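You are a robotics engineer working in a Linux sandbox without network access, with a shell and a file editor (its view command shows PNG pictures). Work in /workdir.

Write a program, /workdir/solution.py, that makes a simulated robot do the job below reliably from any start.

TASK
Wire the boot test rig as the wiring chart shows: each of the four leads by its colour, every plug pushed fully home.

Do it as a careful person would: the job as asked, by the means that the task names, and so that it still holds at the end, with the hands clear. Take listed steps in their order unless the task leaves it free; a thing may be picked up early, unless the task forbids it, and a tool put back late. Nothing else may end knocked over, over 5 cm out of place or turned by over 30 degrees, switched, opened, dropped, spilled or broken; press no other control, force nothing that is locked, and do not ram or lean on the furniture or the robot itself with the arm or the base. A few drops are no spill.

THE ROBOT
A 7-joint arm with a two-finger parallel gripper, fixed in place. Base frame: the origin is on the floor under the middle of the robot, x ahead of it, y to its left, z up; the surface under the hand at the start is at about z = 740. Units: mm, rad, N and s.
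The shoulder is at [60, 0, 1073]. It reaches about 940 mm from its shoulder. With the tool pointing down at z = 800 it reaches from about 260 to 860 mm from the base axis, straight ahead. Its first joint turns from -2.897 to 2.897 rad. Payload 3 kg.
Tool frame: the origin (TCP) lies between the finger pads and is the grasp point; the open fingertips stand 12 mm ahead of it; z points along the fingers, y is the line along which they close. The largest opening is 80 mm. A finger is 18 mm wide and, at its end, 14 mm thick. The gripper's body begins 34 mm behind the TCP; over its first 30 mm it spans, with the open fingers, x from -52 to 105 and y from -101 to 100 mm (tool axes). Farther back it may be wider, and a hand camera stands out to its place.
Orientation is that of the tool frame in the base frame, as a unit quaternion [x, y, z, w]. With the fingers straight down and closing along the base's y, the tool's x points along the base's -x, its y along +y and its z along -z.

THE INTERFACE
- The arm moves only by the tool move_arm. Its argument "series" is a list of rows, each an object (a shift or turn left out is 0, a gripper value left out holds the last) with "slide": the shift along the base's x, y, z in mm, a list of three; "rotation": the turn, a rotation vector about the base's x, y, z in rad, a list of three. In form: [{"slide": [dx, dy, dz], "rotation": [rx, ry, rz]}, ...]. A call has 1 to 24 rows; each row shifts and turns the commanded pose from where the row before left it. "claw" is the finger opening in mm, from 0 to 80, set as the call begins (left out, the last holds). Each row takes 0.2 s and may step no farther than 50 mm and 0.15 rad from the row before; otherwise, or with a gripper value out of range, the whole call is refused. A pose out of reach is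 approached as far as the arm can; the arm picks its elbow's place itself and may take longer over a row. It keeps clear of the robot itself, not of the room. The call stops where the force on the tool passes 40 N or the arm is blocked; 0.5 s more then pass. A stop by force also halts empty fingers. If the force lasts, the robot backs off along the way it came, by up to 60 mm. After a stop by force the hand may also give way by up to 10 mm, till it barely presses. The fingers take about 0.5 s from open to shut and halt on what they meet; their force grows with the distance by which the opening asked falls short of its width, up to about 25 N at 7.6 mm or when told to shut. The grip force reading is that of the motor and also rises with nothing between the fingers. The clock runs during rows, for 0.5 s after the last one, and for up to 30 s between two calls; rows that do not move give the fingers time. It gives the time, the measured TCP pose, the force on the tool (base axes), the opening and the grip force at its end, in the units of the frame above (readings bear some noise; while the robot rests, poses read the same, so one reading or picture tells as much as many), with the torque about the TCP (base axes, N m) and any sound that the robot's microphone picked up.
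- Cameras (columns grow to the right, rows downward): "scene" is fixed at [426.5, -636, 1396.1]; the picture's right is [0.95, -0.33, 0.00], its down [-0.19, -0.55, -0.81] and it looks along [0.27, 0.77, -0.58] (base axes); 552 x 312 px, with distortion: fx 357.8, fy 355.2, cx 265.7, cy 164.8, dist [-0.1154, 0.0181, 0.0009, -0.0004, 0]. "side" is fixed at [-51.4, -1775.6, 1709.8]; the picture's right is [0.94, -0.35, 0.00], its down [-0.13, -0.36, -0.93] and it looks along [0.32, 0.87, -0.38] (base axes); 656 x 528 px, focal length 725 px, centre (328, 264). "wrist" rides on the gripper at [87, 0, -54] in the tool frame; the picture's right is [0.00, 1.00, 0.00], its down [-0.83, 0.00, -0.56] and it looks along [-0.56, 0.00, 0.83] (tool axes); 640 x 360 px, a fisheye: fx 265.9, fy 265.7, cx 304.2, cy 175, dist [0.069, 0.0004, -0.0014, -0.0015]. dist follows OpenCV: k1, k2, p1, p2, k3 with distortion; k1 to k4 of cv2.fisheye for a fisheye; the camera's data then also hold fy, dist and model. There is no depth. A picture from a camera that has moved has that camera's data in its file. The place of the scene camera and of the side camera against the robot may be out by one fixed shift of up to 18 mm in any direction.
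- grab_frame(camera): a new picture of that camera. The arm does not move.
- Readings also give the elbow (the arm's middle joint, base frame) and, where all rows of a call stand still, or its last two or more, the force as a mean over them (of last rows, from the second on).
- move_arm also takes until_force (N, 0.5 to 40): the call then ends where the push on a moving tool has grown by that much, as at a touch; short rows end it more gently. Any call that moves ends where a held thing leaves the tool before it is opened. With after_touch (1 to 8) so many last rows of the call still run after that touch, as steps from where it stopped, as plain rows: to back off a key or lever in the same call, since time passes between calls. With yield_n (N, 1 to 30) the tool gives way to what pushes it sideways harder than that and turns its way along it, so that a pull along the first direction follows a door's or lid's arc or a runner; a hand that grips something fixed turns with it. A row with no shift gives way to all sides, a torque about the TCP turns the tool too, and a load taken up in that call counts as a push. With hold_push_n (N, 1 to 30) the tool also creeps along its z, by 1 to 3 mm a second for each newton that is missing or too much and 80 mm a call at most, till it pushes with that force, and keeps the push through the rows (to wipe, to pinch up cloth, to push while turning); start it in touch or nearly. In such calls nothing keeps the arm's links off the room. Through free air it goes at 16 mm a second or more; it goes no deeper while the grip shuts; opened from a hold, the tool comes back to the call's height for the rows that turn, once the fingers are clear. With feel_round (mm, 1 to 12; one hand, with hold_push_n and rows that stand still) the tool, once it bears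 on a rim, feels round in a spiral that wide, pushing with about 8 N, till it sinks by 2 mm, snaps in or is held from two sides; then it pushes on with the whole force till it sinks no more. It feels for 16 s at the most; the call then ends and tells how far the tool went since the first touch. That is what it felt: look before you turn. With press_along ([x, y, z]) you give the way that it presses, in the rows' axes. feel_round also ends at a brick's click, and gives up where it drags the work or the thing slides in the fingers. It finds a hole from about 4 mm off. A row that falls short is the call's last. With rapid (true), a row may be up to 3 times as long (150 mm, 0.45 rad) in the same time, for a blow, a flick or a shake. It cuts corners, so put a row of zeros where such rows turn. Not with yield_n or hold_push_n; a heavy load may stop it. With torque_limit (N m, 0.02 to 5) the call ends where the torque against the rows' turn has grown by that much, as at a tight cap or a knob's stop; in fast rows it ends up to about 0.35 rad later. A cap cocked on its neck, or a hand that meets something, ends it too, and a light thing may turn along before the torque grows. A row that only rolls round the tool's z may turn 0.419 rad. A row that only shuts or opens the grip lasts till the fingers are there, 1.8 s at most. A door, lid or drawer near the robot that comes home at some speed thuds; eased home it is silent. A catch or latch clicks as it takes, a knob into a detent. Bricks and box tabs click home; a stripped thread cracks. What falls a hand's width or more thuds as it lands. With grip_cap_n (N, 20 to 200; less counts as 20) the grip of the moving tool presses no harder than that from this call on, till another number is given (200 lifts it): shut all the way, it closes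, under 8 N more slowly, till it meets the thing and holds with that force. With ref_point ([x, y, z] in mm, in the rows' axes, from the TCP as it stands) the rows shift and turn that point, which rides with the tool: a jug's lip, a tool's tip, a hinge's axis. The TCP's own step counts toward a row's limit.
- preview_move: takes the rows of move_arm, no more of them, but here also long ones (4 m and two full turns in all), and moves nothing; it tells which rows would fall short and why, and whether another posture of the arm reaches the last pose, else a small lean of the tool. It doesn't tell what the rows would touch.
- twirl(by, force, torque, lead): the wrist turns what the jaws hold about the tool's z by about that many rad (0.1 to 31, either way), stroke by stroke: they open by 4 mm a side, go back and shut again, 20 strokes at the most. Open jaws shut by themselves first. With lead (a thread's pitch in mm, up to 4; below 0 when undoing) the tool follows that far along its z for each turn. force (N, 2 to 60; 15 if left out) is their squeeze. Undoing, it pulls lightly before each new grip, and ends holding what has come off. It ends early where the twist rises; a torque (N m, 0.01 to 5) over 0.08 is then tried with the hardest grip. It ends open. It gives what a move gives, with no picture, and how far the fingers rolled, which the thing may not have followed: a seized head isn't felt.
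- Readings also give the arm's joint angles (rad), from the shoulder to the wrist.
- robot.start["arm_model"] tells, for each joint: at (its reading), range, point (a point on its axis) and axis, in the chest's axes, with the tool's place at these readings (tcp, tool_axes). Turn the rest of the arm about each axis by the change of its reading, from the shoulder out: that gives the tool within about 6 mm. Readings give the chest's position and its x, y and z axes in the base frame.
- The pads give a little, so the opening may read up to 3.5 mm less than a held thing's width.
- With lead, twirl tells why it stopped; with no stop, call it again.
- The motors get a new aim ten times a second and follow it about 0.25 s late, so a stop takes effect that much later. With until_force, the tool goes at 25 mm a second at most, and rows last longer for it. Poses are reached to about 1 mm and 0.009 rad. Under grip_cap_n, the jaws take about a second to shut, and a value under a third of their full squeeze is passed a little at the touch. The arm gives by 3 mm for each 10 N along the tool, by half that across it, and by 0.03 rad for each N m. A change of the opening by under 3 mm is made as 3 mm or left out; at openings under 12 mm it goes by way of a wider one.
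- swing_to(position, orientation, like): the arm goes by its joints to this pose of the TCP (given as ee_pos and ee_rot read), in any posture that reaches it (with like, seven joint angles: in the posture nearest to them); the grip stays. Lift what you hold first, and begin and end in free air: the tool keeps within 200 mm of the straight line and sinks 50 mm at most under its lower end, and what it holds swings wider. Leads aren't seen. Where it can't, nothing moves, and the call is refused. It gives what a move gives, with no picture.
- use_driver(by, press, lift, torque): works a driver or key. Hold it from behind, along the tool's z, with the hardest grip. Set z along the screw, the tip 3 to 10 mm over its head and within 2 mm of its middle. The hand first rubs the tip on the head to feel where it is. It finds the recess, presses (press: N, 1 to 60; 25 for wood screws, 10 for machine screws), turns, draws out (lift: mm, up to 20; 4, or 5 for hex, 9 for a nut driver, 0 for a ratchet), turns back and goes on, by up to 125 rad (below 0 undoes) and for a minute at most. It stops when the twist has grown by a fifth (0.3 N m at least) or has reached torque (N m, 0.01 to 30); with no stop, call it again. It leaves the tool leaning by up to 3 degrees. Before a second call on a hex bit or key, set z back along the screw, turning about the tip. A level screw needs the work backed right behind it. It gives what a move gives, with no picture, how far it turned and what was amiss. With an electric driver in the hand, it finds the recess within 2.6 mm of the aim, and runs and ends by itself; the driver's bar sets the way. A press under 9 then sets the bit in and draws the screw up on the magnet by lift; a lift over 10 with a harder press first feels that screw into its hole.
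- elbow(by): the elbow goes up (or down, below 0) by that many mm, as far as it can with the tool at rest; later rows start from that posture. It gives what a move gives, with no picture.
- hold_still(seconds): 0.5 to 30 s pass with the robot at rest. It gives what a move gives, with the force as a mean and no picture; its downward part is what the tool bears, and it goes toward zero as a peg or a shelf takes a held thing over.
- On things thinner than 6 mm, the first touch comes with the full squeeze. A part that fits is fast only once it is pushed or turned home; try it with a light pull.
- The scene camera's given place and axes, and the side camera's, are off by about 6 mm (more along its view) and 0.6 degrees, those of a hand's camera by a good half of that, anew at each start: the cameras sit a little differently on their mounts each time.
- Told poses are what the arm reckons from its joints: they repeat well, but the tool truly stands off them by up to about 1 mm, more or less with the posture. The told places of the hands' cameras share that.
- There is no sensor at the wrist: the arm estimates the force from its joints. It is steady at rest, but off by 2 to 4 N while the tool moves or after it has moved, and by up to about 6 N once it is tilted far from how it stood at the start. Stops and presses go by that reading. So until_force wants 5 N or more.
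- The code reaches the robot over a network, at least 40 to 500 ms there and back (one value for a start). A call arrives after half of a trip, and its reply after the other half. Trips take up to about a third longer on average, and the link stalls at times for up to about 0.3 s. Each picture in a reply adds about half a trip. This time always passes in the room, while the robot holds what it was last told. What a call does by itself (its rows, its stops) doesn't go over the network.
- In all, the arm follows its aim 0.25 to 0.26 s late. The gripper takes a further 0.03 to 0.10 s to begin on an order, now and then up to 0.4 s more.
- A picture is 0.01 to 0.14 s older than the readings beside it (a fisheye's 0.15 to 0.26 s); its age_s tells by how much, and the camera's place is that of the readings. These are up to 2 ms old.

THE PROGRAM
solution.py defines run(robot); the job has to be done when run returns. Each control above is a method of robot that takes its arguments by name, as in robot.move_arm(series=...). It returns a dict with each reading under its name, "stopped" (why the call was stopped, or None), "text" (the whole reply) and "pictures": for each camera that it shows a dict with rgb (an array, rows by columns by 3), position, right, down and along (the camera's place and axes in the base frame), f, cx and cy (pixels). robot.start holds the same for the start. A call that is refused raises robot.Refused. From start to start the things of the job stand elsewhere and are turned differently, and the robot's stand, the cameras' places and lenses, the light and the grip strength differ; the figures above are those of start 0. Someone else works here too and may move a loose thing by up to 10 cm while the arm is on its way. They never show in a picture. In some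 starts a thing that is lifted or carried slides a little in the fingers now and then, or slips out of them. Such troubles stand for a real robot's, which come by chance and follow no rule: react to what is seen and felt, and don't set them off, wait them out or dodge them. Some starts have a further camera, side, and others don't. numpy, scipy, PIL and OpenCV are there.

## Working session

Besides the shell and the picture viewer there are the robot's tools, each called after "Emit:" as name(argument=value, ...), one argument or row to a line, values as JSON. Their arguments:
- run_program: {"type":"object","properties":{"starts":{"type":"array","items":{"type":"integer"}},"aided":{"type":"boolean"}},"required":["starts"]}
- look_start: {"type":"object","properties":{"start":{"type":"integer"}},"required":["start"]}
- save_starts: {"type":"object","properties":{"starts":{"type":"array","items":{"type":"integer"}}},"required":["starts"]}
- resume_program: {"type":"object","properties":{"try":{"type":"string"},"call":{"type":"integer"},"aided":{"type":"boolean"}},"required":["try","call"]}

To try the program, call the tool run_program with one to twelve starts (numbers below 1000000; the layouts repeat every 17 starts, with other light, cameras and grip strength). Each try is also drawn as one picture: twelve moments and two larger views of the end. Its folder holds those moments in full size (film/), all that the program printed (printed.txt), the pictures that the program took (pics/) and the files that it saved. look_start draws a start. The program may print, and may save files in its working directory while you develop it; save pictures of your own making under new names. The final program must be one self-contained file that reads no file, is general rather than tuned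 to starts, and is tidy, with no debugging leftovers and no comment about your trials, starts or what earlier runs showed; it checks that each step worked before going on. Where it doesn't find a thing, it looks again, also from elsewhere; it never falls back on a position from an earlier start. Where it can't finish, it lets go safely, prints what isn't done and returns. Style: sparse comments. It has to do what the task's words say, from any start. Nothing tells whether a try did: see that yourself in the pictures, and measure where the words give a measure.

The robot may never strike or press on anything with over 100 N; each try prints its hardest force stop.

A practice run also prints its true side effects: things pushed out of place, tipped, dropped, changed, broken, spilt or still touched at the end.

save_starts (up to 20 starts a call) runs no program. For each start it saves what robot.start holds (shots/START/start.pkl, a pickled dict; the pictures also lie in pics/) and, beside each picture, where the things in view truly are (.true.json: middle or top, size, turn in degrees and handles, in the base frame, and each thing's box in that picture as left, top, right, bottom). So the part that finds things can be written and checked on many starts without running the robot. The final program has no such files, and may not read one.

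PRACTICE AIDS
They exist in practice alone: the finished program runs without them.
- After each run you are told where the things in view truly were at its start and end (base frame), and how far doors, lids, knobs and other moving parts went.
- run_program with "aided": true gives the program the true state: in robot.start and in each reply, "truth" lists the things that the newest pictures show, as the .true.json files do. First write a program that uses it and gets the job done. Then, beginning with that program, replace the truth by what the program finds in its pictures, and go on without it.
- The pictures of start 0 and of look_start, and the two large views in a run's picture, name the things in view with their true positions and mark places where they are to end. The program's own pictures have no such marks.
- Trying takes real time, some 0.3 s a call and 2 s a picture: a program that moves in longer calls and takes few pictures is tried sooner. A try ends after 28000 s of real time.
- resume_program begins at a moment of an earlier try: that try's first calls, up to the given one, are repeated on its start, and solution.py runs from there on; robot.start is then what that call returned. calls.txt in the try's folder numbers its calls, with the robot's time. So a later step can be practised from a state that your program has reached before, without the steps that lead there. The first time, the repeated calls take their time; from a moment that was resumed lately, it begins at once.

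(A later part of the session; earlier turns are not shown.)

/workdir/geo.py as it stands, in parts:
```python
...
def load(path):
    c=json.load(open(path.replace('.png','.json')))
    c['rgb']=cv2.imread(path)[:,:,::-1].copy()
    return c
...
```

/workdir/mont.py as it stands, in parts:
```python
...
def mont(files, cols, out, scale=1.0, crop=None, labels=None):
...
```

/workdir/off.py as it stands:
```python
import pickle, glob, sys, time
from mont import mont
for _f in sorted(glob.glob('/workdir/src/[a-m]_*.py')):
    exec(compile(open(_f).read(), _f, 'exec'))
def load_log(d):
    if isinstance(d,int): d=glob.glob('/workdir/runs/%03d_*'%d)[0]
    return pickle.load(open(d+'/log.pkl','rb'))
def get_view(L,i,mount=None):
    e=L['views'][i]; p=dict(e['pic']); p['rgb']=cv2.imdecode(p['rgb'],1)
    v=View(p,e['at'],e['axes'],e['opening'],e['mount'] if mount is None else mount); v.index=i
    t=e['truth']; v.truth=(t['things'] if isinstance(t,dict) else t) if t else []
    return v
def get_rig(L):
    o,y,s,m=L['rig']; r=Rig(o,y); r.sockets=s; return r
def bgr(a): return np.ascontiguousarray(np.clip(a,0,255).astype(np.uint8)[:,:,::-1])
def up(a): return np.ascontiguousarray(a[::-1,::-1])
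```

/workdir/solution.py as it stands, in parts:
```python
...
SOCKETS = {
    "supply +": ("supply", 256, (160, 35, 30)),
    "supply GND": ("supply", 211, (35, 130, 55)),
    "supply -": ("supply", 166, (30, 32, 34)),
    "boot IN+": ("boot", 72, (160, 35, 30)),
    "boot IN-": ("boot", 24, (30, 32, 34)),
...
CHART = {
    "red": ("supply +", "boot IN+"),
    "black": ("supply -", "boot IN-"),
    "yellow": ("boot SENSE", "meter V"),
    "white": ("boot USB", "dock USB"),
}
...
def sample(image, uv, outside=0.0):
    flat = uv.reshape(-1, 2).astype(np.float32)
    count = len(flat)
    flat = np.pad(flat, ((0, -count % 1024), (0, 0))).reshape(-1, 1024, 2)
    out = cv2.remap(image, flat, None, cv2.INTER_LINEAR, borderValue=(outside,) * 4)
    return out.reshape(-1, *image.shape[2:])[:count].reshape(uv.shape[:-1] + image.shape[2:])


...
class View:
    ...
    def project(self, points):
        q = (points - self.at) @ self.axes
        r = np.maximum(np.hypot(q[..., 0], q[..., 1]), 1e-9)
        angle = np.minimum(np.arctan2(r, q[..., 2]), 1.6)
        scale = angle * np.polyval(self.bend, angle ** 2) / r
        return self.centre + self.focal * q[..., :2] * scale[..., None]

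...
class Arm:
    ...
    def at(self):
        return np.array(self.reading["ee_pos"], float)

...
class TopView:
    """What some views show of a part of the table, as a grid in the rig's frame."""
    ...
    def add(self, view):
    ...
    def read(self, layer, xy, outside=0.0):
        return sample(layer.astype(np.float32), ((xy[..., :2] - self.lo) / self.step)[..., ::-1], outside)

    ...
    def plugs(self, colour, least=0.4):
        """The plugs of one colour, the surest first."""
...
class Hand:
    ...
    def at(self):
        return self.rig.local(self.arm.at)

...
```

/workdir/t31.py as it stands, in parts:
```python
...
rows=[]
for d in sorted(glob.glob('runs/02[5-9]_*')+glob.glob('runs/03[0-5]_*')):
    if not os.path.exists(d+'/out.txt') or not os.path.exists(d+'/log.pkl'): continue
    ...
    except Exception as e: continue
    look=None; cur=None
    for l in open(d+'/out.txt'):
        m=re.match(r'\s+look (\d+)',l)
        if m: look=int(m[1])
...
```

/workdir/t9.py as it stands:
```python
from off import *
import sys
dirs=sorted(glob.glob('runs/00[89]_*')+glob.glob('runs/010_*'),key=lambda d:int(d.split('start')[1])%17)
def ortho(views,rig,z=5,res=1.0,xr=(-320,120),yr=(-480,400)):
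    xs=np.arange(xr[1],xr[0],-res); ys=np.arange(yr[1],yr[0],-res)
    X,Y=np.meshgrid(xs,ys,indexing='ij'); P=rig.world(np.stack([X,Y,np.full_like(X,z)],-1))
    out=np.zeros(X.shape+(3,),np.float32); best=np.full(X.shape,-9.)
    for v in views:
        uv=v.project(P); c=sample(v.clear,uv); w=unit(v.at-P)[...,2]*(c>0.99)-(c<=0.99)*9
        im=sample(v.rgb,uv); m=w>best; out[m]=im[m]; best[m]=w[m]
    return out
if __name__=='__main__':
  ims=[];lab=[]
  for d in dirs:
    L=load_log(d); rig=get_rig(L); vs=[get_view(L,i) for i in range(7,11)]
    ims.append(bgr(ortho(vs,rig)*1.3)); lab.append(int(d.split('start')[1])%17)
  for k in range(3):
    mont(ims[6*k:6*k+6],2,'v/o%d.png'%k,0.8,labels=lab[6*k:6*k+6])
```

Emit:
run_program(
  starts=[830918,383206,82034,40237,909809,897052,333938,104550,17443,576863,715534,213593],
)

```text
start 830918: the program ran to its end; ended at 626 s after 341 calls; force stops 0; side effects: none; picture: runs/036_start830918/film.png
truly, at the start (base frame, mm): red lead middle [592.0, 199.0, 745.0]; red plug middle [670.0, 285.0, 747.0], turned -76.0 degrees; red plug middle [701.0, 159.0, 747.0], turned -76.0 degrees; black lead middle [554.0, 491.0, 744.0]; black plug middle [634.0, 565.0, 747.0], turned -77.0 degrees; black plug middle [658.0, 457.0, 747.0], turned -77.0 degrees; yellow lead middle [668.0, -203.0, 744.0]; yellow plug middle [706.0, -85.0, 747.0], turned -55.0 degrees; yellow plug middle [792.0, -208.0, 747.0], turned -55.0 degrees; white lead middle [528.0, 132.0, 744.0]; white plug middle [626.0, 235.0, 746.0], turned -88.0 degrees; white plug middle [633.0, 35.0, 746.0], turned -88.0 degrees
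truly, at the end (base frame, mm): red lead middle [628.0, 420.0, 767.0]; red plug middle [717.0, 510.0, 784.0], turned -91.0 degrees; red plug middle [717.0, 327.0, 784.0], turned -91.0 degrees; black lead middle [627.0, 350.0, 768.0]; black plug middle [717.0, 420.0, 784.0], turned -91.0 degrees; black plug middle [717.0, 279.0, 784.0], turned -90.0 degrees; yellow lead middle [627.0, 126.0, 764.0]; yellow plug middle [717.0, 231.0, 784.0], turned -90.0 degrees; yellow plug middle [717.0, 33.0, 784.0], turned -90.0 degrees; white lead middle [628.0, 49.0, 763.0]; white plug middle [715.0, 183.0, 784.0], turned -90.0 degrees; white plug middle [715.0, -85.0, 784.0], turned -90.0 degrees; heat tape roll middle [965.0, 720.0, 750.0], turned -90.0 degrees
Trying again: a move ended early (stopped in row 5: the held thing left the tool; the commanded pose is now the measured one).
All four leads are wired.

start 383206: the program ran to its end; ended at 439 s after 251 calls; force stops 0; side effects: none; picture: runs/036_start383206/film.png
truly, at the start (base frame, mm): red lead middle [592.0, 199.0, 745.0]; red plug middle [670.0, 285.0, 747.0], turned -76.0 degrees; red plug middle [701.0, 159.0, 747.0], turned -76.0 degrees; black lead middle [554.0, 491.0, 744.0]; black plug middle [634.0, 565.0, 747.0], turned -77.0 degrees; black plug middle [658.0, 457.0, 747.0], turned -77.0 degrees; yellow lead middle [668.0, -203.0, 744.0]; yellow plug middle [706.0, -85.0, 747.0], turned -55.0 degrees; yellow plug middle [792.0, -208.0, 747.0], turned -55.0 degrees; white lead middle [528.0, 132.0, 744.0]; white plug middle [626.0, 235.0, 746.0], turned -88.0 degrees; white plug middle [633.0, 35.0, 746.0], turned -88.0 degrees
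truly, at the end (base frame, mm): red lead middle [628.0, 419.0, 767.0]; red plug middle [717.0, 510.0, 784.0], turned -90.0 degrees; red plug middle [717.0, 327.0, 784.0], turned -91.0 degrees; black lead middle [627.0, 350.0, 769.0]; black plug middle [717.0, 420.0, 784.0], turned -91.0 degrees; black plug middle [717.0, 279.0, 784.0], turned -90.0 degrees; yellow lead middle [626.0, 132.0, 766.0]; yellow plug middle [717.0, 231.0, 784.0], turned -90.0 degrees; yellow plug middle [717.0, 33.0, 784.0], turned -90.0 degrees; white lead middle [628.0, 48.0, 764.0]; white plug middle [715.0, 183.0, 784.0], turned -90.0 degrees; white plug middle [715.0, -85.0, 784.0], turned -90.0 degrees; heat tape roll middle [965.0, 720.0, 750.0], turned -90.0 degrees
All four leads are wired.

start 82034: the program ran to its end; ended at 573 s after 280 calls; force stops 0; side effects: none; picture: runs/036_start82034/film.png
truly, at the start (base frame, mm): red lead middle [592.0, 199.0, 745.0]; red plug middle [670.0, 285.0, 747.0], turned -76.0 degrees; red plug middle [701.0, 159.0, 747.0], turned -76.0 degrees; black lead middle [554.0, 491.0, 744.0]; black plug middle [634.0, 565.0, 747.0], turned -77.0 degrees; black plug middle [658.0, 457.0, 747.0], turned -77.0 degrees; yellow lead middle [668.0, -203.0, 744.0]; yellow plug middle [706.0, -85.0, 747.0], turned -55.0 degrees; yellow plug middle [792.0, -208.0, 747.0], turned -55.0 degrees; white lead middle [528.0, 132.0, 744.0]; white plug middle [626.0, 235.0, 746.0], turned -88.0 degrees; white plug middle [633.0, 35.0, 746.0], turned -88.0 degrees
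truly, at the end (base frame, mm): red lead middle [628.0, 419.0, 767.0]; red plug middle [717.0, 510.0, 784.0], turned -90.0 degrees; red plug middle [717.0, 327.0, 783.0], turned -90.0 degrees; black lead middle [627.0, 350.0, 768.0]; black plug middle [717.0, 420.0, 784.0], turned -91.0 degrees; black plug middle [717.0, 279.0, 784.0], turned -90.0 degrees; yellow lead middle [627.0, 130.0, 764.0]; yellow plug middle [717.0, 231.0, 784.0], turned -90.0 degrees; yellow plug middle [717.0, 33.0, 784.0], turned -90.0 degrees; white lead middle [628.0, 49.0, 763.0]; white plug middle [715.0, 183.0, 784.0], turned -90.0 degrees; white plug middle [715.0, -85.0, 784.0], turned -90.0 degrees; heat tape roll middle [965.0, 720.0, 750.0], turned -90.0 degrees
All four leads are wired.

start 40237: the program ran to its end; ended at 577 s after 279 calls; force stops 0; side effects: none; picture: runs/036_start40237/film.png
truly, at the start (base frame, mm): red lead middle [591.0, 230.0, 744.0]; red plug middle [686.0, 296.0, 747.0], turned -89.0 degrees; red plug middle [688.0, 166.0, 747.0], turned -89.0 degrees; black lead middle [552.0, 462.0, 744.0]; black plug middle [619.0, 548.0, 747.0], turned -68.0 degrees; black plug middle [659.0, 446.0, 747.0], turned -68.0 degrees; yellow lead middle [625.0, -180.0, 744.0]; yellow plug middle [665.0, -63.0, 747.0], turned -56.0 degrees; yellow plug middle [749.0, -187.0, 747.0], turned -56.0 degrees; white lead middle [511.0, 259.0, 743.0]; white plug middle [620.0, 350.0, 746.0], turned -94.0 degrees; white plug middle [604.0, 151.0, 746.0], turned -94.0 degrees
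truly, at the end (base frame, mm): red lead middle [628.0, 419.0, 768.0]; red plug middle [717.0, 510.0, 784.0], turned -90.0 degrees; red plug middle [717.0, 327.0, 784.0], turned -91.0 degrees; black lead middle [627.0, 350.0, 769.0]; black plug middle [717.0, 420.0, 784.0], turned -91.0 degrees; black plug middle [717.0, 279.0, 784.0], turned -90.0 degrees; yellow lead middle [626.0, 132.0, 766.0]; yellow plug middle [717.0, 231.0, 784.0], turned -90.0 degrees; yellow plug middle [717.0, 33.0, 784.0], turned -90.0 degrees; white lead middle [629.0, 49.0, 758.0]; white plug middle [715.0, 183.0, 783.0], turned -90.0 degrees; white plug middle [715.0, -85.0, 783.0], turned -90.0 degrees; heat tape roll middle [965.0, 720.0, 750.0], turned -90.0 degrees
All four leads are wired.

start 909809: the program ran to its end; ended at 438 s after 245 calls; force stops 0; side effects: none; picture: runs/036_start909809/film.png
truly, at the start (base frame, mm): red lead middle [560.0, 259.0, 746.0]; red plug middle [644.0, 337.0, 747.0], turned -81.0 degrees; red plug middle [667.0, 205.0, 747.0], turned -88.0 degrees; black lead middle [599.0, 508.0, 744.0]; black plug middle [681.0, 579.0, 746.0], turned -80.0 degrees; black plug middle [701.0, 470.0, 747.0], turned -80.0 degrees; yellow lead middle [576.0, -190.0, 744.0]; yellow plug middle [672.0, -112.0, 747.0], turned -88.0 degrees; yellow plug middle [677.0, -262.0, 747.0], turned -88.0 degrees; white lead middle [501.0, 228.0, 743.0]; white plug middle [625.0, 296.0, 746.0], turned -106.0 degrees; white plug middle [572.0, 103.0, 746.0], turned -105.0 degrees
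truly, at the end (base frame, mm): red lead middle [628.0, 369.0, 768.0]; red plug middle [717.0, 460.0, 784.0], turned -91.0 degrees; red plug middle [717.0, 277.0, 784.0], turned -90.0 degrees; black lead middle [627.0, 301.0, 770.0]; black plug middle [717.0, 370.0, 784.0], turned -91.0 degrees; black plug middle [717.0, 229.0, 784.0], turned -90.0 degrees; yellow lead middle [626.0, 82.0, 767.0]; yellow plug middle [717.0, 181.0, 784.0], turned -90.0 degrees; yellow plug middle [717.0, -17.0, 784.0], turned -91.0 degrees; white lead middle [628.0, -1.0, 764.0]; white plug middle [715.0, 133.0, 784.0], turned -90.0 degrees; white plug middle [715.0, -135.0, 784.0], turned -90.0 degrees; heat tape roll middle [965.0, 670.0, 750.0], turned -90.0 degrees
All four leads are wired.

start 897052: the program ran to its end; ended at 468 s after 256 calls; force stops 0; side effects: none; picture: runs/036_start897052/film.png
truly, at the start (base frame, mm): red lead middle [639.0, 185.0, 744.0]; red plug middle [734.0, 252.0, 747.0], turned -88.0 degrees; red plug middle [737.0, 122.0, 747.0], turned -88.0 degrees; black lead middle [519.0, 321.0, 743.0]; black plug middle [602.0, 391.0, 747.0], turned -80.0 degrees; black plug middle [621.0, 283.0, 747.0], turned -80.0 degrees; yellow lead middle [586.0, -175.0, 744.0]; yellow plug middle [675.0, -87.0, 747.0], turned -82.0 degrees; yellow plug middle [694.0, -236.0, 747.0], turned -82.0 degrees; white lead middle [540.0, 136.0, 744.0]; white plug middle [644.0, 238.0, 747.0], turned -87.0 degrees; white plug middle [639.0, 33.0, 746.0], turned -91.0 degrees
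truly, at the end (base frame, mm): red lead middle [678.0, 319.0, 768.0]; red plug middle [767.0, 410.0, 784.0], turned -90.0 degrees; red plug middle [767.0, 227.0, 784.0], turned -91.0 degrees; black lead middle [677.0, 250.0, 770.0]; black plug middle [767.0, 320.0, 784.0], turned -90.0 degrees; black plug middle [767.0, 179.0, 784.0], turned -90.0 degrees; yellow lead middle [676.0, 32.0, 766.0]; yellow plug middle [767.0, 131.0, 784.0], turned -90.0 degrees; yellow plug middle [767.0, -67.0, 784.0], turned -90.0 degrees; white lead middle [678.0, -51.0, 763.0]; white plug middle [765.0, 83.0, 784.0], turned -90.0 degrees; white plug middle [765.0, -185.0, 784.0], turned -90.0 degrees; heat tape roll middle [1015.0, 620.0, 750.0], turned -90.0 degrees
All four leads are wired.

start 333938: the program ran to its end; ended at 532 s after 285 calls; force stops 0; side effects: none; picture: runs/036_start333938/film.png
truly, at the start (base frame, mm): red lead middle [572.0, 326.0, 745.0]; red plug middle [673.0, 383.0, 747.0], turned -93.0 degrees; red plug middle [663.0, 254.0, 747.0], turned -95.0 degrees; black lead middle [505.0, 529.0, 744.0]; black plug middle [611.0, 555.0, 747.0], turned -107.0 degrees; black plug middle [579.0, 449.0, 747.0], turned -107.0 degrees; yellow lead middle [582.0, -2.0, 744.0]; yellow plug middle [706.0, -2.0, 747.0], turned -127.0 degrees; yellow plug middle [615.0, -121.0, 747.0], turned -127.0 degrees; white lead middle [580.0, 210.0, 744.0]; white plug middle [672.0, 320.0, 746.0], turned -84.0 degrees; white plug middle [692.0, 121.0, 746.0], turned -84.0 degrees
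truly, at the end (base frame, mm): red lead middle [628.0, 419.0, 768.0]; red plug middle [717.0, 510.0, 784.0], turned -90.0 degrees; red plug middle [717.0, 327.0, 784.0], turned -90.0 degrees; black lead middle [627.0, 350.0, 769.0]; black plug middle [717.0, 420.0, 784.0], turned -91.0 degrees; black plug middle [717.0, 279.0, 784.0], turned -90.0 degrees; yellow lead middle [627.0, 132.0, 763.0]; yellow plug middle [717.0, 231.0, 784.0], turned -90.0 degrees; yellow plug middle [717.0, 33.0, 784.0], turned -91.0 degrees; white lead middle [626.0, 49.0, 767.0]; white plug middle [715.0, 183.0, 784.0], turned -90.0 degrees; white plug middle [715.0, -85.0, 784.0], turned -90.0 degrees; heat tape roll middle [965.0, 720.0, 750.0], turned -90.0 degrees
Trying again: a move ended early (stopped in row 6: the held thing left the tool; the commanded pose is now the measured one).
All four leads are wired.

start 104550: the program ran to its end; ended at 595 s after 299 calls; force stops 1, the hardest at 40 N; side effects: none; picture: runs/036_start104550/film.png
truly, at the start (base frame, mm): red lead middle [618.0, 177.0, 744.0]; red plug middle [727.0, 216.0, 747.0], turned -104.0 degrees; red plug middle [695.0, 90.0, 747.0], turned -104.0 degrees; black lead middle [644.0, 306.0, 744.0]; black plug middle [720.0, 383.0, 747.0], turned -75.0 degrees; black plug middle [748.0, 277.0, 747.0], turned -75.0 degrees; yellow lead middle [708.0, -152.0, 744.0]; yellow plug middle [765.0, -249.0, 747.0], turned -119.0 degrees; white lead middle [570.0, 2.0, 744.0]; white plug middle [619.0, 135.0, 747.0], turned -65.0 degrees; white plug middle [705.0, -45.0, 746.0], turned -65.0 degrees
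truly, at the end (base frame, mm): red lead middle [678.0, 319.0, 769.0]; red plug middle [767.0, 410.0, 784.0], turned -90.0 degrees; red plug middle [767.0, 227.0, 784.0], turned -91.0 degrees; black lead middle [678.0, 250.0, 767.0]; black plug middle [767.0, 320.0, 784.0], turned -90.0 degrees; black plug middle [767.0, 179.0, 784.0], turned -90.0 degrees; yellow lead middle [678.0, 18.0, 763.0]; yellow plug middle [767.0, 131.0, 784.0], turned -90.0 degrees; yellow plug middle [767.0, -67.0, 784.0], turned -90.0 degrees; white lead middle [676.0, -51.0, 767.0]; white plug middle [765.0, 83.0, 783.0], turned -90.0 degrees; white plug middle [765.0, -185.0, 784.0], turned -90.0 degrees; heat tape roll middle [1015.0, 620.0, 750.0], turned -90.0 degrees
All four leads are wired.

start 17443: the program ran to its end; ended at 394 s after 228 calls; force stops 0; side effects: none; picture: runs/036_start17443/film.png
truly, at the start (base frame, mm): red lead middle [558.0, 347.0, 744.0]; red plug middle [668.0, 384.0, 747.0], turned -106.0 degrees; red plug middle [633.0, 259.0, 747.0], turned -106.0 degrees; black lead middle [524.0, 501.0, 744.0]; black plug middle [622.0, 547.0, 747.0], turned -96.0 degrees; black plug middle [611.0, 437.0, 747.0], turned -96.0 degrees; yellow lead middle [580.0, -28.0, 744.0]; yellow plug middle [661.0, 65.0, 747.0], turned -78.0 degrees; yellow plug middle [693.0, -81.0, 747.0], turned -78.0 degrees; white lead middle [504.0, 236.0, 744.0]; white plug middle [613.0, 327.0, 746.0], turned -95.0 degrees; white plug middle [597.0, 128.0, 746.0], turned -95.0 degrees
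truly, at the end (base frame, mm): red lead middle [628.0, 419.0, 768.0]; red plug middle [717.0, 510.0, 784.0], turned -90.0 degrees; red plug middle [717.0, 327.0, 784.0], turned -90.0 degrees; black lead middle [627.0, 349.0, 770.0]; black plug middle [717.0, 420.0, 784.0], turned -91.0 degrees; black plug middle [717.0, 279.0, 784.0], turned -90.0 degrees; yellow lead middle [626.0, 132.0, 767.0]; yellow plug middle [717.0, 231.0, 784.0], turned -89.0 degrees; yellow plug middle [717.0, 33.0, 784.0], turned -90.0 degrees; white lead middle [628.0, 49.0, 763.0]; white plug middle [715.0, 183.0, 784.0], turned -90.0 degrees; white plug middle [715.0, -85.0, 784.0], turned -90.0 degrees; heat tape roll middle [965.0, 720.0, 750.0], turned -90.0 degrees
All four leads are wired.

start 576863: the program ran to its end; ended at 566 s after 301 calls; force stops 0; side effects: none; picture: runs/036_start576863/film.png
truly, at the start (base frame, mm): red lead middle [516.0, 309.0, 744.0]; red plug middle [582.0, 405.0, 747.0], turned -69.0 degrees; red plug middle [629.0, 283.0, 747.0], turned -69.0 degrees; black lead middle [544.0, 498.0, 744.0]; black plug middle [600.0, 591.0, 747.0], turned -61.0 degrees; black plug middle [652.0, 495.0, 747.0], turned -61.0 degrees; yellow lead middle [605.0, -95.0, 744.0]; yellow plug middle [685.0, 0.0, 747.0], turned -77.0 degrees; yellow plug middle [718.0, -146.0, 747.0], turned -77.0 degrees; white lead middle [485.0, 229.0, 744.0]; white plug middle [588.0, 328.0, 746.0], turned -91.0 degrees; white plug middle [586.0, 128.0, 746.0], turned -91.0 degrees
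truly, at the end (base frame, mm): red lead middle [628.0, 419.0, 768.0]; red plug middle [717.0, 510.0, 784.0], turned -91.0 degrees; red plug middle [717.0, 327.0, 784.0], turned -90.0 degrees; black lead middle [627.0, 351.0, 770.0]; black plug middle [717.0, 420.0, 784.0], turned -91.0 degrees; black plug middle [717.0, 279.0, 784.0], turned -91.0 degrees; yellow lead middle [626.0, 132.0, 765.0]; yellow plug middle [717.0, 231.0, 784.0], turned -90.0 degrees; yellow plug middle [717.0, 33.0, 784.0], turned -90.0 degrees; white lead middle [629.0, 49.0, 762.0]; white plug middle [715.0, 183.0, 783.0], turned -90.0 degrees; white plug middle [715.0, -85.0, 784.0], turned -90.0 degrees; heat tape roll middle [965.0, 720.0, 750.0], turned -90.0 degrees
Trying again: the yellow plug did not go into boot SENSE.
Trying again: the yellow plug did not go into boot SENSE.
All four leads are wired.

start 715534: the program ran to its end; ended at 570 s after 288 calls; force stops 0; side effects: none; picture: runs/036_start715534/film.png
truly, at the start (base frame, mm): red lead middle [567.0, 255.0, 744.0]; red plug middle [670.0, 310.0, 747.0], turned -96.0 degrees; red plug middle [656.0, 181.0, 747.0], turned -96.0 degrees; black lead middle [574.0, 462.0, 744.0]; black plug middle [683.0, 460.0, 747.0], turned -121.0 degrees; black plug middle [626.0, 366.0, 747.0], turned -121.0 degrees; yellow lead middle [579.0, -2.0, 745.0]; yellow plug middle [641.0, 106.0, 747.0], turned -66.0 degrees; yellow plug middle [699.0, -31.0, 747.0], turned -66.0 degrees; white lead middle [549.0, 123.0, 745.0]; white plug middle [649.0, 226.0, 746.0], turned -88.0 degrees; white plug middle [653.0, 26.0, 746.0], turned -88.0 degrees
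truly, at the end (base frame, mm): red lead middle [628.0, 420.0, 770.0]; red plug middle [717.0, 510.0, 784.0], turned -91.0 degrees; red plug middle [717.0, 327.0, 784.0], turned -90.0 degrees; black lead middle [628.0, 350.0, 767.0]; black plug middle [717.0, 420.0, 784.0], turned -91.0 degrees; black plug middle [717.0, 279.0, 784.0], turned -90.0 degrees; yellow lead middle [627.0, 132.0, 763.0]; yellow plug middle [717.0, 231.0, 784.0], turned -90.0 degrees; yellow plug middle [717.0, 33.0, 784.0], turned -90.0 degrees; white lead middle [626.0, 49.0, 768.0]; white plug middle [715.0, 183.0, 784.0], turned -90.0 degrees; white plug middle [715.0, -85.0, 784.0], turned -90.0 degrees; heat tape roll middle [965.0, 720.0, 750.0], turned -90.0 degrees
Trying again: the red plug did not go into supply +.
All four leads are wired.

start 213593: the program ran to its end; ended at 667 s after 320 calls; force stops 0; side effects: none; picture: runs/036_start213593/film.png
truly, at the start (base frame, mm): red lead middle [558.0, 274.0, 744.0]; red plug middle [641.0, 355.0, 747.0], turned -80.0 degrees; red plug middle [664.0, 227.0, 747.0], turned -80.0 degrees; black lead middle [600.0, 478.0, 744.0]; black plug middle [680.0, 552.0, 747.0], turned -78.0 degrees; black plug middle [703.0, 445.0, 747.0], turned -78.0 degrees; yellow lead middle [462.0, -46.0, 744.0]; yellow plug middle [561.0, 32.0, 748.0], turned -86.0 degrees; yellow plug middle [562.0, -118.0, 747.0], turned -88.0 degrees; white lead middle [543.0, 34.0, 744.0]; white plug middle [607.0, 162.0, 746.0], turned -71.0 degrees; white plug middle [672.0, -28.0, 746.0], turned -71.0 degrees
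truly, at the end (base frame, mm): red lead middle [628.0, 369.0, 768.0]; red plug middle [717.0, 460.0, 784.0], turned -91.0 degrees; red plug middle [717.0, 277.0, 784.0], turned -90.0 degrees; black lead middle [627.0, 300.0, 770.0]; black plug middle [717.0, 370.0, 784.0], turned -91.0 degrees; black plug middle [717.0, 229.0, 784.0], turned -90.0 degrees; yellow lead middle [629.0, 82.0, 765.0]; yellow plug middle [717.0, 181.0, 784.0], turned -90.0 degrees; yellow plug middle [717.0, -17.0, 784.0], turned -90.0 degrees; white lead middle [626.0, -2.0, 767.0]; white plug middle [715.0, 133.0, 784.0], turned -90.0 degrees; white plug middle [715.0, -135.0, 784.0], turned -90.0 degrees; heat tape roll middle [965.0, 670.0, 750.0], turned -90.0 degrees
Trying again: the lead was missed.
Trying again: the lead was missed.
Trying again: the lead was missed.
Trying again: the lead was missed.
All four leads are wired.
```

```bash
cd /workdir && for s in 576863 715534; do echo "=== $s"; grep -n -B22 'TROUBLE' runs/036_start$s/out.txt | cut -c1-235 | sed 's/ q \[.*//' | grep -v 'swing' ; done
```

```text
=== 576863
225-STATE t 315.1 6 {'y': ([(-202, -406, 9, 0.64), (-229, -283, 1, 0.6)], 386, True)}
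226-   FAR ([-229.0, -283.0], 1, 'floor', [0.0, 0.0, 0.0], 'mat', [0.0, 0.0, 0.6, 1.0, 1.0], 'room', True, 'fits', True) 0
228-      move t 319.1 [546.2, -26.9, 836.0] [  0. -12.   0.] F [1.1, -0.4, -0.4] w 79.9 0.1 True {'claw': 80.0} []
229-      look 37
230-   CLOSE ([-231.0, -282.0], 0, 'floor', [0.0, 0.0, 0.0], 'mat', [0.0, 0.0, 0.8, 1.0, 1.0], 'room', True, 'fits', True)
231-   TAKE yellow [-230.88 -282.38] 0.0 0.82 to boot SENSE
232-      move t 322.3 [489.6, -27.0, 764.5] [ 0. 12.  0.] F [0.1, 0.5, 1.4] w 20.4 0.1 True {'claw': 20.5} []
233-      move t 324.4 [489.6, -26.9, 757.0] [ 0. 12.  0.] F [0.4, 1.1, 2.0] w 20.4 0.0 True {'until_force': 6.0} []
234-   touch 1.25 0.0 False
235-      move t 325.6 [489.6, -26.8, 757.0] [ 0. 12.  0.] F [0.2, 1.1, 2.1] w 9.6 30.3 True {'claw': 0.0} []
236-      move t 328.9 [682.0, 231.5, 793.9] [ 0. 12.  0.] F [0.3, 0.2, 1.6] w 9.6 30.3 True {} []
237-      move t 332.3 [699.9, 231.2, 790.8] [-0. 12.  0.] F [0.8, -0.8, -2.4] w 9.6 29.7 False {'until_force': 21.0} ['stopped in row 14: the force on the tool changed by as much as was asked; t']
238-   INSERT yellow boot SENSE False [ 5.13 -0.13 -2.66]
239-      move t 337.2 [703.2, 231.4, 792.2] [-0. 11.  0.] F [-23.9, -3.8, 3.5] w 9.6 30.0 True {'hold_push_n': 24.0, 'ref_point': [30.866113926985008, 0.11195011528073451, -6.7036857163165]} []
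240-   FEEL yellow boot SENSE rock_into False [ 8.43  0.07 -1.26]
241-      move t 338.4 [703.2, 231.4, 792.2] [-0. 11.  0.] F [-8.4, -1.4, -0.2] w 9.6 30.0 True {} []
242-      move t 346.4 [704.5, 230.2, 793.2] [ 2. 11. -1.] F [2.8, 0.6, -1.0] w 9.6 29.9 False {'hold_push_n': 24.0, 'feel_round': 6.0} ['the tool went since the first touch: [1.7, -1.0, 0.8]', 'stopped in row 3: it sank and bears agai
243-   FEEL yellow boot SENSE feel_for False [ 9.73 -1.13 -0.26]
244-      move t 348.3 [667.6, 230.6, 792.8] [ 2. 11. -1.] F [0.5, 0.1, 1.2] w 9.6 30.3 True {} []
245-      move t 351.5 [525.2, -3.6, 760.1] [20. 12.  0.] F [0.7, 1.2, 1.2] w 9.6 30.2 True {} []
246-      move t 352.6 [525.2, -3.5, 760.1] [20. 12.  0.] F [0.6, 1.3, 1.4] w 20.6 0.0 True {'claw': 20.5} []
247:   TROUBLE the yellow plug did not go into boot SENSE
--
283-STATE t 394.4 6 {'y': ([(-208, -240, 1, 0.66), (-191, -306, 42, 0.64)], 386, True)}
284-   FAR ([-208.0, -240.0], 1, 'floor', [0.0, 0.0, 0.0], 'mat', [0.4, 0.6, 1.0, 1.0, 1.0], 'room', True, 'fits', True) 3
286-      move t 398.5 [567.6, 15.6, 836.4] [  0. -12.   0.] F [0.8, -0.8, -0.8] w 80.0 0.1 True {'claw': 80.0} []
287-      look 41
288-   CLOSE ([-209.0, -240.0], 0, 'floor', [0.0, 0.0, 0.0], 'mat', [0.1, 0.8, 1.0, 1.0, 1.0], 'room', True, 'fits', True)
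289-   TAKE yellow [-209.   -240.38] 0.0 0.85 to boot SENSE
290-      move t 401.7 [511.3, 14.7, 764.4] [-0. 12.  0.] F [0.2, 0.3, 1.6] w 20.2 0.1 True {'claw': 20.5} []
291-      move t 403.8 [512.2, 14.8, 756.8] [-0. 12.  0.] F [0.0, -0.1, 0.5] w 20.2 0.0 True {'until_force': 6.0} []
292-   touch 1.05 0.0 False
293-      move t 405.0 [512.2, 14.8, 756.8] [-0. 12.  0.] F [-0.3, -0.1, 0.6] w 9.8 30.0 True {'claw': 0.0} []
294-      move t 407.9 [682.9, 231.0, 793.6] [-0. 12.  0.] F [0.1, 1.5, -0.7] w 9.8 30.2 True {} []
295-      move t 410.9 [695.2, 231.1, 792.9] [-0. 12.  0.] F [0.5, 0.4, 0.3] w 9.8 29.8 False {'until_force': 21.0} ['stopped in row 11: the force on the tool changed by as much as was asked; t']
296-   INSERT yellow boot SENSE False [ 0.43 -0.23 -0.56]
297-      move t 412.1 [691.0, 231.5, 793.3] [ 0. 12. -0.] F [1.6, 0.5, 0.4] w 9.8 30.0 True {} []
298-      move t 419.2 [701.3, 231.2, 787.7] [ 0. 11. -0.] F [0.5, 0.9, 0.3] w 9.9 29.9 False {'hold_push_n': 24.0, 'feel_round': 6.0} ['the tool went since the first touch: [6.1, -0.2, -5.0]', 'stopped in row 3: it sank and bears agai
299-   FEEL yellow boot SENSE feel_for False [ 6.53 -0.13 -5.76]
300-      move t 424.0 [702.8, 231.5, 787.0] [-0. 11. -1.] F [-23.9, -2.9, 6.4] w 9.9 29.8 True {'hold_push_n': 24.0, 'ref_point': [29.46611392698503, 0.11195011528073451, -3.6036857163165905]} []
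301-   FEEL yellow boot SENSE rock_into False [ 8.03  0.17 -6.46]
302-      move t 425.9 [674.7, 231.1, 786.8] [ 0. 11. -0.] F [0.7, 0.7, 0.7] w 9.9 30.0 False {} []
303-      move t 428.8 [525.7, 45.4, 761.1] [ 0. 12.  0.] F [1.5, 0.5, 0.3] w 9.9 30.1 True {} []
304-      move t 430.0 [525.7, 45.5, 761.1] [ 0. 12.  0.] F [1.3, 0.5, 0.5] w 20.9 0.0 True {'claw': 20.5} []
305:   TROUBLE the yellow plug did not go into boot SENSE
=== 715534
277-STATE t 411.2 6 {'r': ([(-252, -59, -38, 0.78), (-206, 99, -18, 0.73)], 364, True)}
278-   FAR ([-206.0, 99.0], -18, 'floor', [0.0, 0.0, 0.0], 'mat', [0.0, 0.1, 1.0, 1.0, 1.0], 'room', True, 'fits', True) 0
280-      move t 416.4 [569.5, 354.4, 836.1] [ -0. -12.   0.] F [-0.7, 1.9, 1.2] w 79.9 0.0 True {'claw': 80.0} []
281-      look 44
282-   CLOSE ([-207.0, 99.0], -20, 'floor', [0.0, 0.0, 0.0], 'mat', [0.0, 0.0, 1.0, 1.0, 1.0], 'room', True, 'fits', True)
283-   TAKE red [-206.64   98.99] -20.29 0.92 to supply +
284-      move t 420.5 [513.7, 357.1, 766.6] [-20.  31.   0.] F [-0.4, 3.2, 1.4] w 20.7 0.0 True {'claw': 20.5} []
285-      move t 422.7 [513.8, 357.7, 758.8] [-20.  31.   0.] F [-0.9, 1.5, 1.5] w 20.7 0.1 True {'until_force': 6.0} []
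286-   touch 1.92 0.0 False
287-      move t 424.1 [513.7, 357.7, 758.8] [-20.  31.   0.] F [0.0, 2.8, 1.9] w 9.7 31.8 True {'claw': 0.0} []
288-      move t 427.0 [681.8, 510.0, 795.1] [ 0. 31.  0.] F [0.1, 4.1, 1.7] w 9.5 32.0 True {} []
289-      move t 430.4 [700.0, 510.6, 794.1] [-0. 31. -0.] F [-3.0, 2.9, 1.6] w 9.5 32.1 False {'until_force': 21.0} ['stopped in row 13: the force on the tool changed by as much as was asked; t']
290-   INSERT red supply + False [ 5.65 -0.07 -0.45]
291-      move t 435.4 [704.3, 511.1, 794.9] [ 0. 30. -0.] F [-24.8, -2.7, 5.1] w 9.7 32.3 True {'hold_push_n': 24.0, 'ref_point': [30.35501410465031, 0.05736607192335441, -10.217725956166987]} []
292-   FEEL red supply + rock_into False [9.94 0.43 0.35]
293-      move t 437.1 [704.2, 510.8, 794.8] [ 0. 30. -0.] F [-10.7, 0.5, 2.2] w 9.7 31.9 True {} []
294-      move t 445.4 [704.3, 510.6, 797.8] [ 1. 31. -0.] F [-1.4, 2.2, 0.7] w 9.5 32.1 False {'hold_push_n': 24.0, 'feel_round': 6.0} ['the tool went since the first touch: [0.3, -0.2, 3.1]', 'stopped in row 3: it sank and bears agai
295-   FEEL red supply + feel_for False [ 9.95 -0.07  3.25]
296-      move t 447.4 [668.6, 510.5, 797.5] [ 1. 31. -1.] F [1.5, 3.5, -0.2] w 9.5 32.3 True {} []
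297-      move t 450.5 [528.4, 383.7, 762.2] [41. 31. -0.] F [-0.2, 3.5, -0.4] w 9.5 32.4 True {} []
298-      move t 451.9 [528.3, 383.7, 762.2] [41. 31. -0.] F [-0.5, 3.6, -0.2] w 20.5 0.3 True {'claw': 20.5} []
299:   TROUBLE the red plug did not go into supply +
```

```bash
cd /workdir && echo "=== 213593"; grep -v '^      [ms]' runs/036_start213593/out.txt | cut -c1-230 | grep -B9 -A3 TROUBLE | head -70; echo "=== 104550"; grep -B8 -A8 'stopped in row.*force\|40 N\|passed' runs/036_start104550/out.txt | sed 's/ q \[.*//' | cut -c1-250 | head -5; grep -n 'False' runs/036_start104550/out.txt | grep move | sed 's/ q \[.*//' | cut -c1-240
```

```text
=== 213593
   CLOSE ([-250.0, -126.0], 78, 'floor', [-2.0, -2.0, 0.0], 'mat', [0.0, 0.0, 0.0, 0.0, 0.0], 'room', True, 'fits', True)
   TOW [-249.61 -125.  ] 78.57 10.5 24.5 [-180. -120.] -40.97 20
   touch 1.29 0.0 False
   SHIFT yellow [-180. -120.] 37.59
      look 37
STATE t 335.9 5 {'y': ([(-222, -242, 160, 0.46)], 224, True)}
   FAR ([-222.0, -242.0], 160, 'floor', [0.0, 0.0, 0.0], 'mat', [1.0, 1.0, 0.6, 0.0, 0.0], 'room', False, 'fits', True) 1
   TOW [-221.53 -241.65] 160.29 10.5 24.5 [-180. -150.] -128.28 50
   touch 2.29 0.0 False
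   TROUBLE the lead was missed
      look 38
STATE t 361.2 5 {'y': ([(-205, -245, 154, 0.5)], 210, True)}
   FAR ([-205.0, -245.0], 154, 'floor', [0.0, 0.0, 0.0], 'mat', [1.0, 1.0, 1.0, 1.0, 0.0], 'room', True, 'fits', True) 2
   TOW [-205.13 -245.38] 153.98 10.5 24.5 [-165. -150.] -127.43 50
   touch 1.19 0.0 False
   TROUBLE the lead was missed
      look 39
STATE t 385.8 5 {'y': ([(-193, -250, 155, 0.4)], 198, True)}
   FAR ([-193.0, -250.0], 155, 'floor', [0.0, 0.0, 0.0], 'mat', [1.0, 1.0, 1.0, 1.0, 0.0], 'room', False, 'fits', True) 3
   TOW [-199.13 -247.22] 155.44 10.5 24.5 [-158.74 -146.87] -128.89 20
   touch 1.49 0.0 False
   TROUBLE the lead was missed
      look 40
STATE t 411.0 5 {'y': ([(-193, -255, 164, 0.46)], 194, True)}
   FAR ([-193.0, -255.0], 164, 'floor', [0.0, 0.0, 0.0], 'mat', [1.0, 1.0, 1.0, 0.0, 0.0], 'room', False, 'fits', True) 4
   TOW [-199.48 -253.32] 164.01 10.5 24.5 [-143.62 -132.13] -139.77 20
   touch 0.79 0.0 False
   TROUBLE the lead was missed
      look 41
      look 42
STATE t 438.6 5 {'y': ([(-182, -116, 47, 0.84)], 390, True)}
=== 104550
      look 33
   CLOSE ([-106.0, 130.0], 12, 'floor', [0.0, 0.0, 0.0], 'mat', [1.0, 1.0, 1.0, 1.0, 1.0], 'room', True, 'fits', True)
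   TAKE black [-106.  130.] 12.29 0.93 to boot IN-
      move t 200.3 [664.6, 283.7, 764.9] [12. 12.  0.] F [-2.6, -2.6, -1.1] w 20.8 0.1 True {'claw': 20.5} []
      move t 202.5 [664.5, 283.8, 757.2] [12. 12.  0.] F [-1.1, -2.4, 0.1] w 20.8 0.0 True {'until_force': 6.0} []
126:      move t 210.8 [757.5, 180.3, 793.3] [-0. 11. -0.] F [-2.9, -2.3, 0.2] w 9.7 33.3 False {'until_force': 21.0} ['heard: snap', 'stopped in row 18: the force on the tool changed by as much as was asked; t']
131:      move t 216.0 [709.3, 180.3, 926.8] [-0. 12. -0.] F [-0.5, -1.2, -1.9] w 22.7 0.0 False {} []
147:      move t 241.8 [756.4, 321.3, 794.4] [-0. 31.  0.] F [-0.8, -4.4, 1.1] w 9.7 34.2 False {'until_force': 21.0} ['heard: snap', 'stopped in row 18: the force on the tool changed by as much as was asked; t']
152:      move t 246.8 [709.0, 321.1, 927.6] [ 0. 31.  0.] F [-0.4, -1.7, -0.6] w 22.7 0.1 False {} []
190:      move t 307.6 [757.0, 132.0, 792.5] [-0. 12.  0.] F [-1.6, -0.6, -2.0] w 9.7 33.7 False {'until_force': 21.0} ['heard: snap', 'stopped in row 18: the force on the tool changed by as much as was asked; t']
195:      move t 312.9 [708.5, 131.7, 927.6] [ 0. 12. -0.] F [0.4, -0.3, 0.7] w 22.7 0.0 False {} []
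227:      move t 362.9 [743.7, -66.0, 794.9] [ 0. 21.  0.] F [-3.4, -0.7, 0.2] w 9.7 33.9 False {'until_force': 21.0} ['stopped in row 10: the force on the tool changed by as much as was asked; t']
230:      move t 370.0 [750.3, -65.8, 795.6] [ 0. 20. -0.] F [-1.1, -1.7, -1.5] w 9.7 34.0 False {'hold_push_n': 24.0, 'feel_round': 6.0} ['the tool went since the first touch: [6.8, 0.2, 1.4]', 'stopped in row 3: it sank and bears again, o
232:      move t 373.1 [756.7, -66.0, 793.7] [ 0. 23. -0.] F [-2.0, -2.5, 0.0] w 9.7 33.8 False {'hold_push_n': 24.0, 'ref_point': [30.01033054941695, 0.05600370229664975, -11.47430215463578]} ['heard: snap', 'stopped in row 12: the force o
237:      move t 378.6 [708.5, -66.0, 925.7] [ 0. 22.  0.] F [0.0, -2.9, -1.5] w 22.7 0.0 False {} []
255:      move t 407.0 [756.5, -184.3, 794.0] [ 0. 12.  0.] F [-2.5, -1.1, -0.5] w 15.1 33.8 False {'until_force': 21.0} ['heard: snap', 'stopped in row 16: the force on the tool changed by as much as was asked; t']
260:      move t 412.7 [708.2, -183.8, 926.1] [ 0. 12. -0.] F [-0.8, 0.3, -1.2] w 28.1 0.2 False {} []
270:      move t 428.0 [468.5, 77.4, 756.0] [109.  -0.   0.] F [0.1, -2.1, -0.1] w 29.7 0.0 False {'until_force': 6.0} ['stopped in row 7: the force on the tool changed by as much as was asked; th']
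295:      move t 464.3 [755.5, 84.3, 794.2] [ 0. 12. -0.] F [-2.7, -2.5, 0.1] w 15.1 34.0 False {'until_force': 21.0} ['heard: snap', 'stopped in row 16: the force on the tool changed by as much as was asked; t']
300:      move t 470.1 [707.6, 84.6, 927.1] [ 0. 12.  0.] F [0.9, -1.6, -1.3] w 28.1 0.0 False {} []
316:      move t 495.2 [757.6, 411.3, 794.9] [ 0. 31. -0.] F [0.9, -4.0, 0.5] w 9.7 34.1 False {'until_force': 21.0} ['heard: snap', 'stopped in row 19: the force on the tool changed by as much as was asked; t']
321:      move t 500.1 [710.4, 411.2, 928.1] [ 0. 31. -0.] F [-0.3, -2.2, -0.3] w 22.7 0.2 False {} []
353:      move t 551.0 [755.2, 228.1, 793.4] [-0. 12.  0.] F [-4.6, -2.6, 0.4] w 9.7 34.3 False {'until_force': 21.0} ['heard: snap', 'stopped in row 16: the force on the tool changed by as much as was asked; t']
358:      move t 556.5 [706.4, 229.1, 926.4] [ 0. 12.  0.] F [1.4, -2.1, -1.3] w 22.7 0.0 False {} []
```

```bash
cd /workdir && python3 - <<'E'
s=open('t31.py').read()
s=s.replace("runs/03[0-5]_*","runs/03[0-9]_*").replace("cur=None\nimport","cur=None\n        if 'did not go into' in l: rows[-1]['fail']=True\nimport")
s=s[:s.index('def rep')]
open('t31.py','w').write(s)
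E
python3 t31.py; cat > t32.py <<'E'
import pickle,numpy as np
rows=[x for x in pickle.load(open('v/t31.pkl','rb'))]
def rep(name,sel):
    r=[x for x in rows if sel(x)]
    if r: 
        z=np.array([x['p'][2] for x in r if x['c']!='white'])
        print('%-28s'%name,len(r),'bound',sum(not x['ok'] for x in r),'failed',sum('fail' in x for x in r),'dz %.2f sd %.2f'%(z.mean(),z.std()) if len(z) else '')
pat=lambda x:''.join('1' if m>0.5 else '0' for m in x['mat'])
for p in sorted({pat(x) for x in rows}): rep(p,lambda x:pat(x)==p)
for x in rows:
    if 'fail' in x: print(x['d'],x['c'],x['s'],x['at'].round(),round(x['yaw']),x['mat'].round(1),x['p'])
E
python3 t32.py
cat > t30.py <<'E'
from t9 import *
import solution as S
L=load_log('runs/036_start213593'); rig=get_rig(L)
ims=[];lab=[]
for i in (36,37,38,42):
    v=get_view(L,i)
    top=S.TopView(rig,(-420,-420),(20,80),1.0).add(v)
    rgb=S.sample(v.rgb,v.project(top.points))*top.seen[...,None]
    ims+=[bgr(up(rgb*1.3))]; lab+=[str(i)]
mont(ims,2,'v/t30.png',1.0,labels=lab)
E
python3 t30.py
```

```text
00000                        14 bound 1 failed 0 dz -0.20 sd 0.54
00001                        15 bound 0 failed 0 dz -0.02 sd 0.26
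00011                        7 bound 1 failed 0 dz -0.92 sd 0.68
00111                        27 bound 9 failed 3 dz -0.39 sd 0.91
01111                        62 bound 7 failed 3 dz -0.01 sd 0.70
11100                        1 bound 0 failed 0 dz 0.55 sd 0.00
11111                        395 bound 43 failed 3 dz -0.00 sd 0.45
028_start1710 black boot IN- [-206.  120.] 21 [0. 1. 1. 1. 1.] [-1.15, 0.22, -3.57]
028_start1714 black boot IN- [-203.  195.] 19 [0.2 1.  1.  1.  1. ] [1.81, 0.09, -1.48]
028_start1715 red supply + [-119.   46.] -16 [1. 1. 1. 1. 1.] [7.91, 0.4, 0.26]
028_start1715 red boot IN+ [-194.   86.] -71 [1. 1. 1. 1. 1.] [-0.91, 0.63, -1.07]
032_start641105 yellow boot SENSE [-230. -240.] 8 [0.  0.  0.9 1.  1. ] [5.96, 0.18, -1.22]
033_start1703 black supply - [-163.  181.] 62 [1. 1. 1. 1. 1.] [-1.68, 1.26, -0.33]
036_start576863 yellow boot SENSE [-231. -282.] 0 [0.  0.  0.8 1.  1. ] [5.13, -0.13, -2.66]
036_start576863 yellow boot SENSE [-209. -240.] 0 [0.  0.9 1.  1.  1. ] [0.43, -0.23, -0.56]
036_start715534 red supply + [-207.   99.] -20 [0. 0. 1. 1. 1.] [5.65, -0.07, -0.45]
```

View /workdir/v/t30.png

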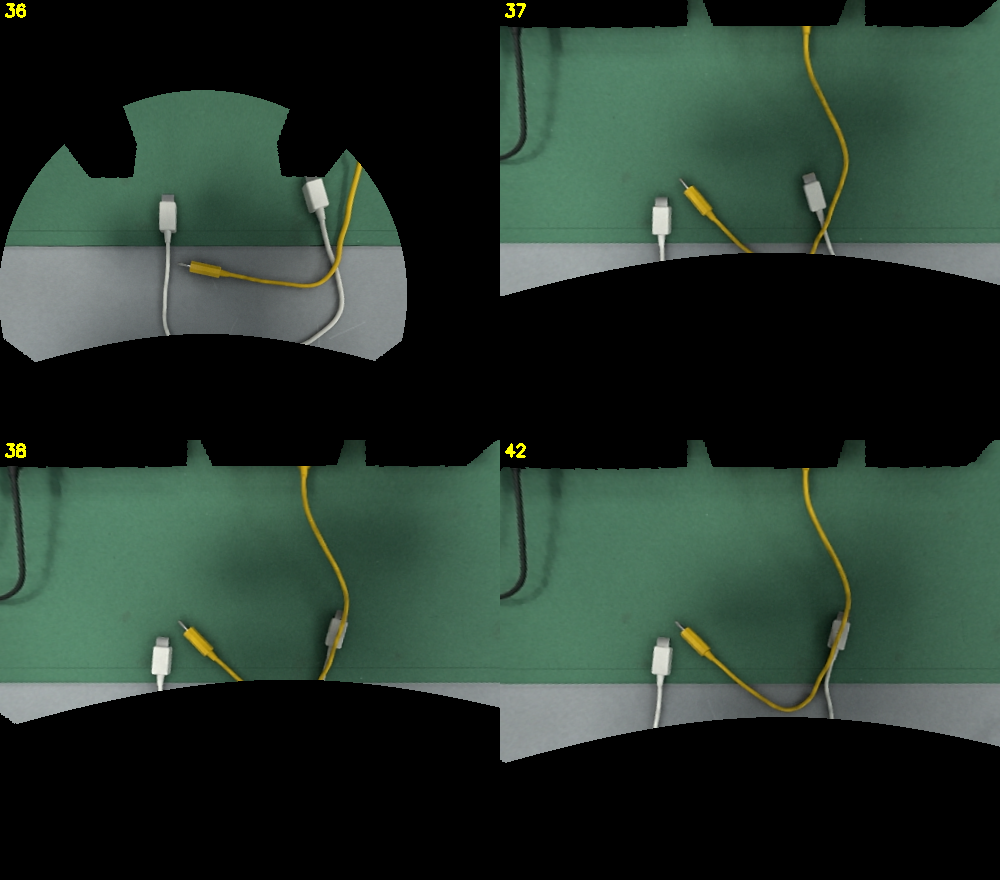

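```bash
cd /workdir && cat > t33.py <<'E'
from t9 import *
import solution as S, re, os, ast
from multiprocessing import Pool
names={'r':'red','b':'black','y':'yellow','w':'white'}
def one(d):
    out=[];n=0
    try: L=load_log(d); rig=get_rig(L)
    except Exception: return out,n
    looks=[]; seated=set()
    for l in open(d+'/out.txt'):
        m=re.match(r'\s+look (\d+)',l)
        if m: looks.append(int(m[1])); continue
        if l.startswith('      '): continue
        m=re.match(r'\s+INSERT \w+ (.*) (True|False)',l)
        if m: last=m[1]
        if l.startswith('   HOME'): seated.add(last)
        if l.startswith('STATE'):
            st=ast.literal_eval(l[l.index('{'):])
            top=S.TopView(rig,(-470,-640),(110,500),1.0)
            for i in looks: top.add(get_view(L,i))
            for k,(pl,ln,whole) in st.items():
                c=names[k]; n+=1
                anchor=next((np.array([-15,S.SOCKETS[s][1]]) for s in S.CHART[c] if s in seated),None)
                ends=2 if anchor is None else 1
                found=[p for p in top.plugs(c,0.27) if ends==2 or np.linalg.norm(p.at-anchor)>40][:4]
                if pl and found and min(p[3] for p in pl)<found[:ends][-1].score-0.08:
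                    out.append(f"{d[5:]} {looks} {c} ends {ends} chosen {pl} len {ln} {whole} | cands {[(*p.at.round().astype(int).tolist(),round(float(p.score),2)) for p in found]}")
        looks=[]
    return out,n
if __name__=='__main__':
    ds=[d for d in sorted(glob.glob('runs/02[7-9]_*')+glob.glob('runs/03[0-9]_*')) if os.path.exists(d+'/out.txt')]
    with Pool(os.cpu_count()) as P: res=P.map(one,ds)
    print(len(ds),'runs',sum(n for _,n in res),'lead sightings')
    for o,_ in res:
        for l in o: print(l)
E
nproc; time python3 t33.py
```

```text
2
Still running in the background as job /tmp/bash_jobs.1000/5ded3dc12e65 (pid 9433).
```

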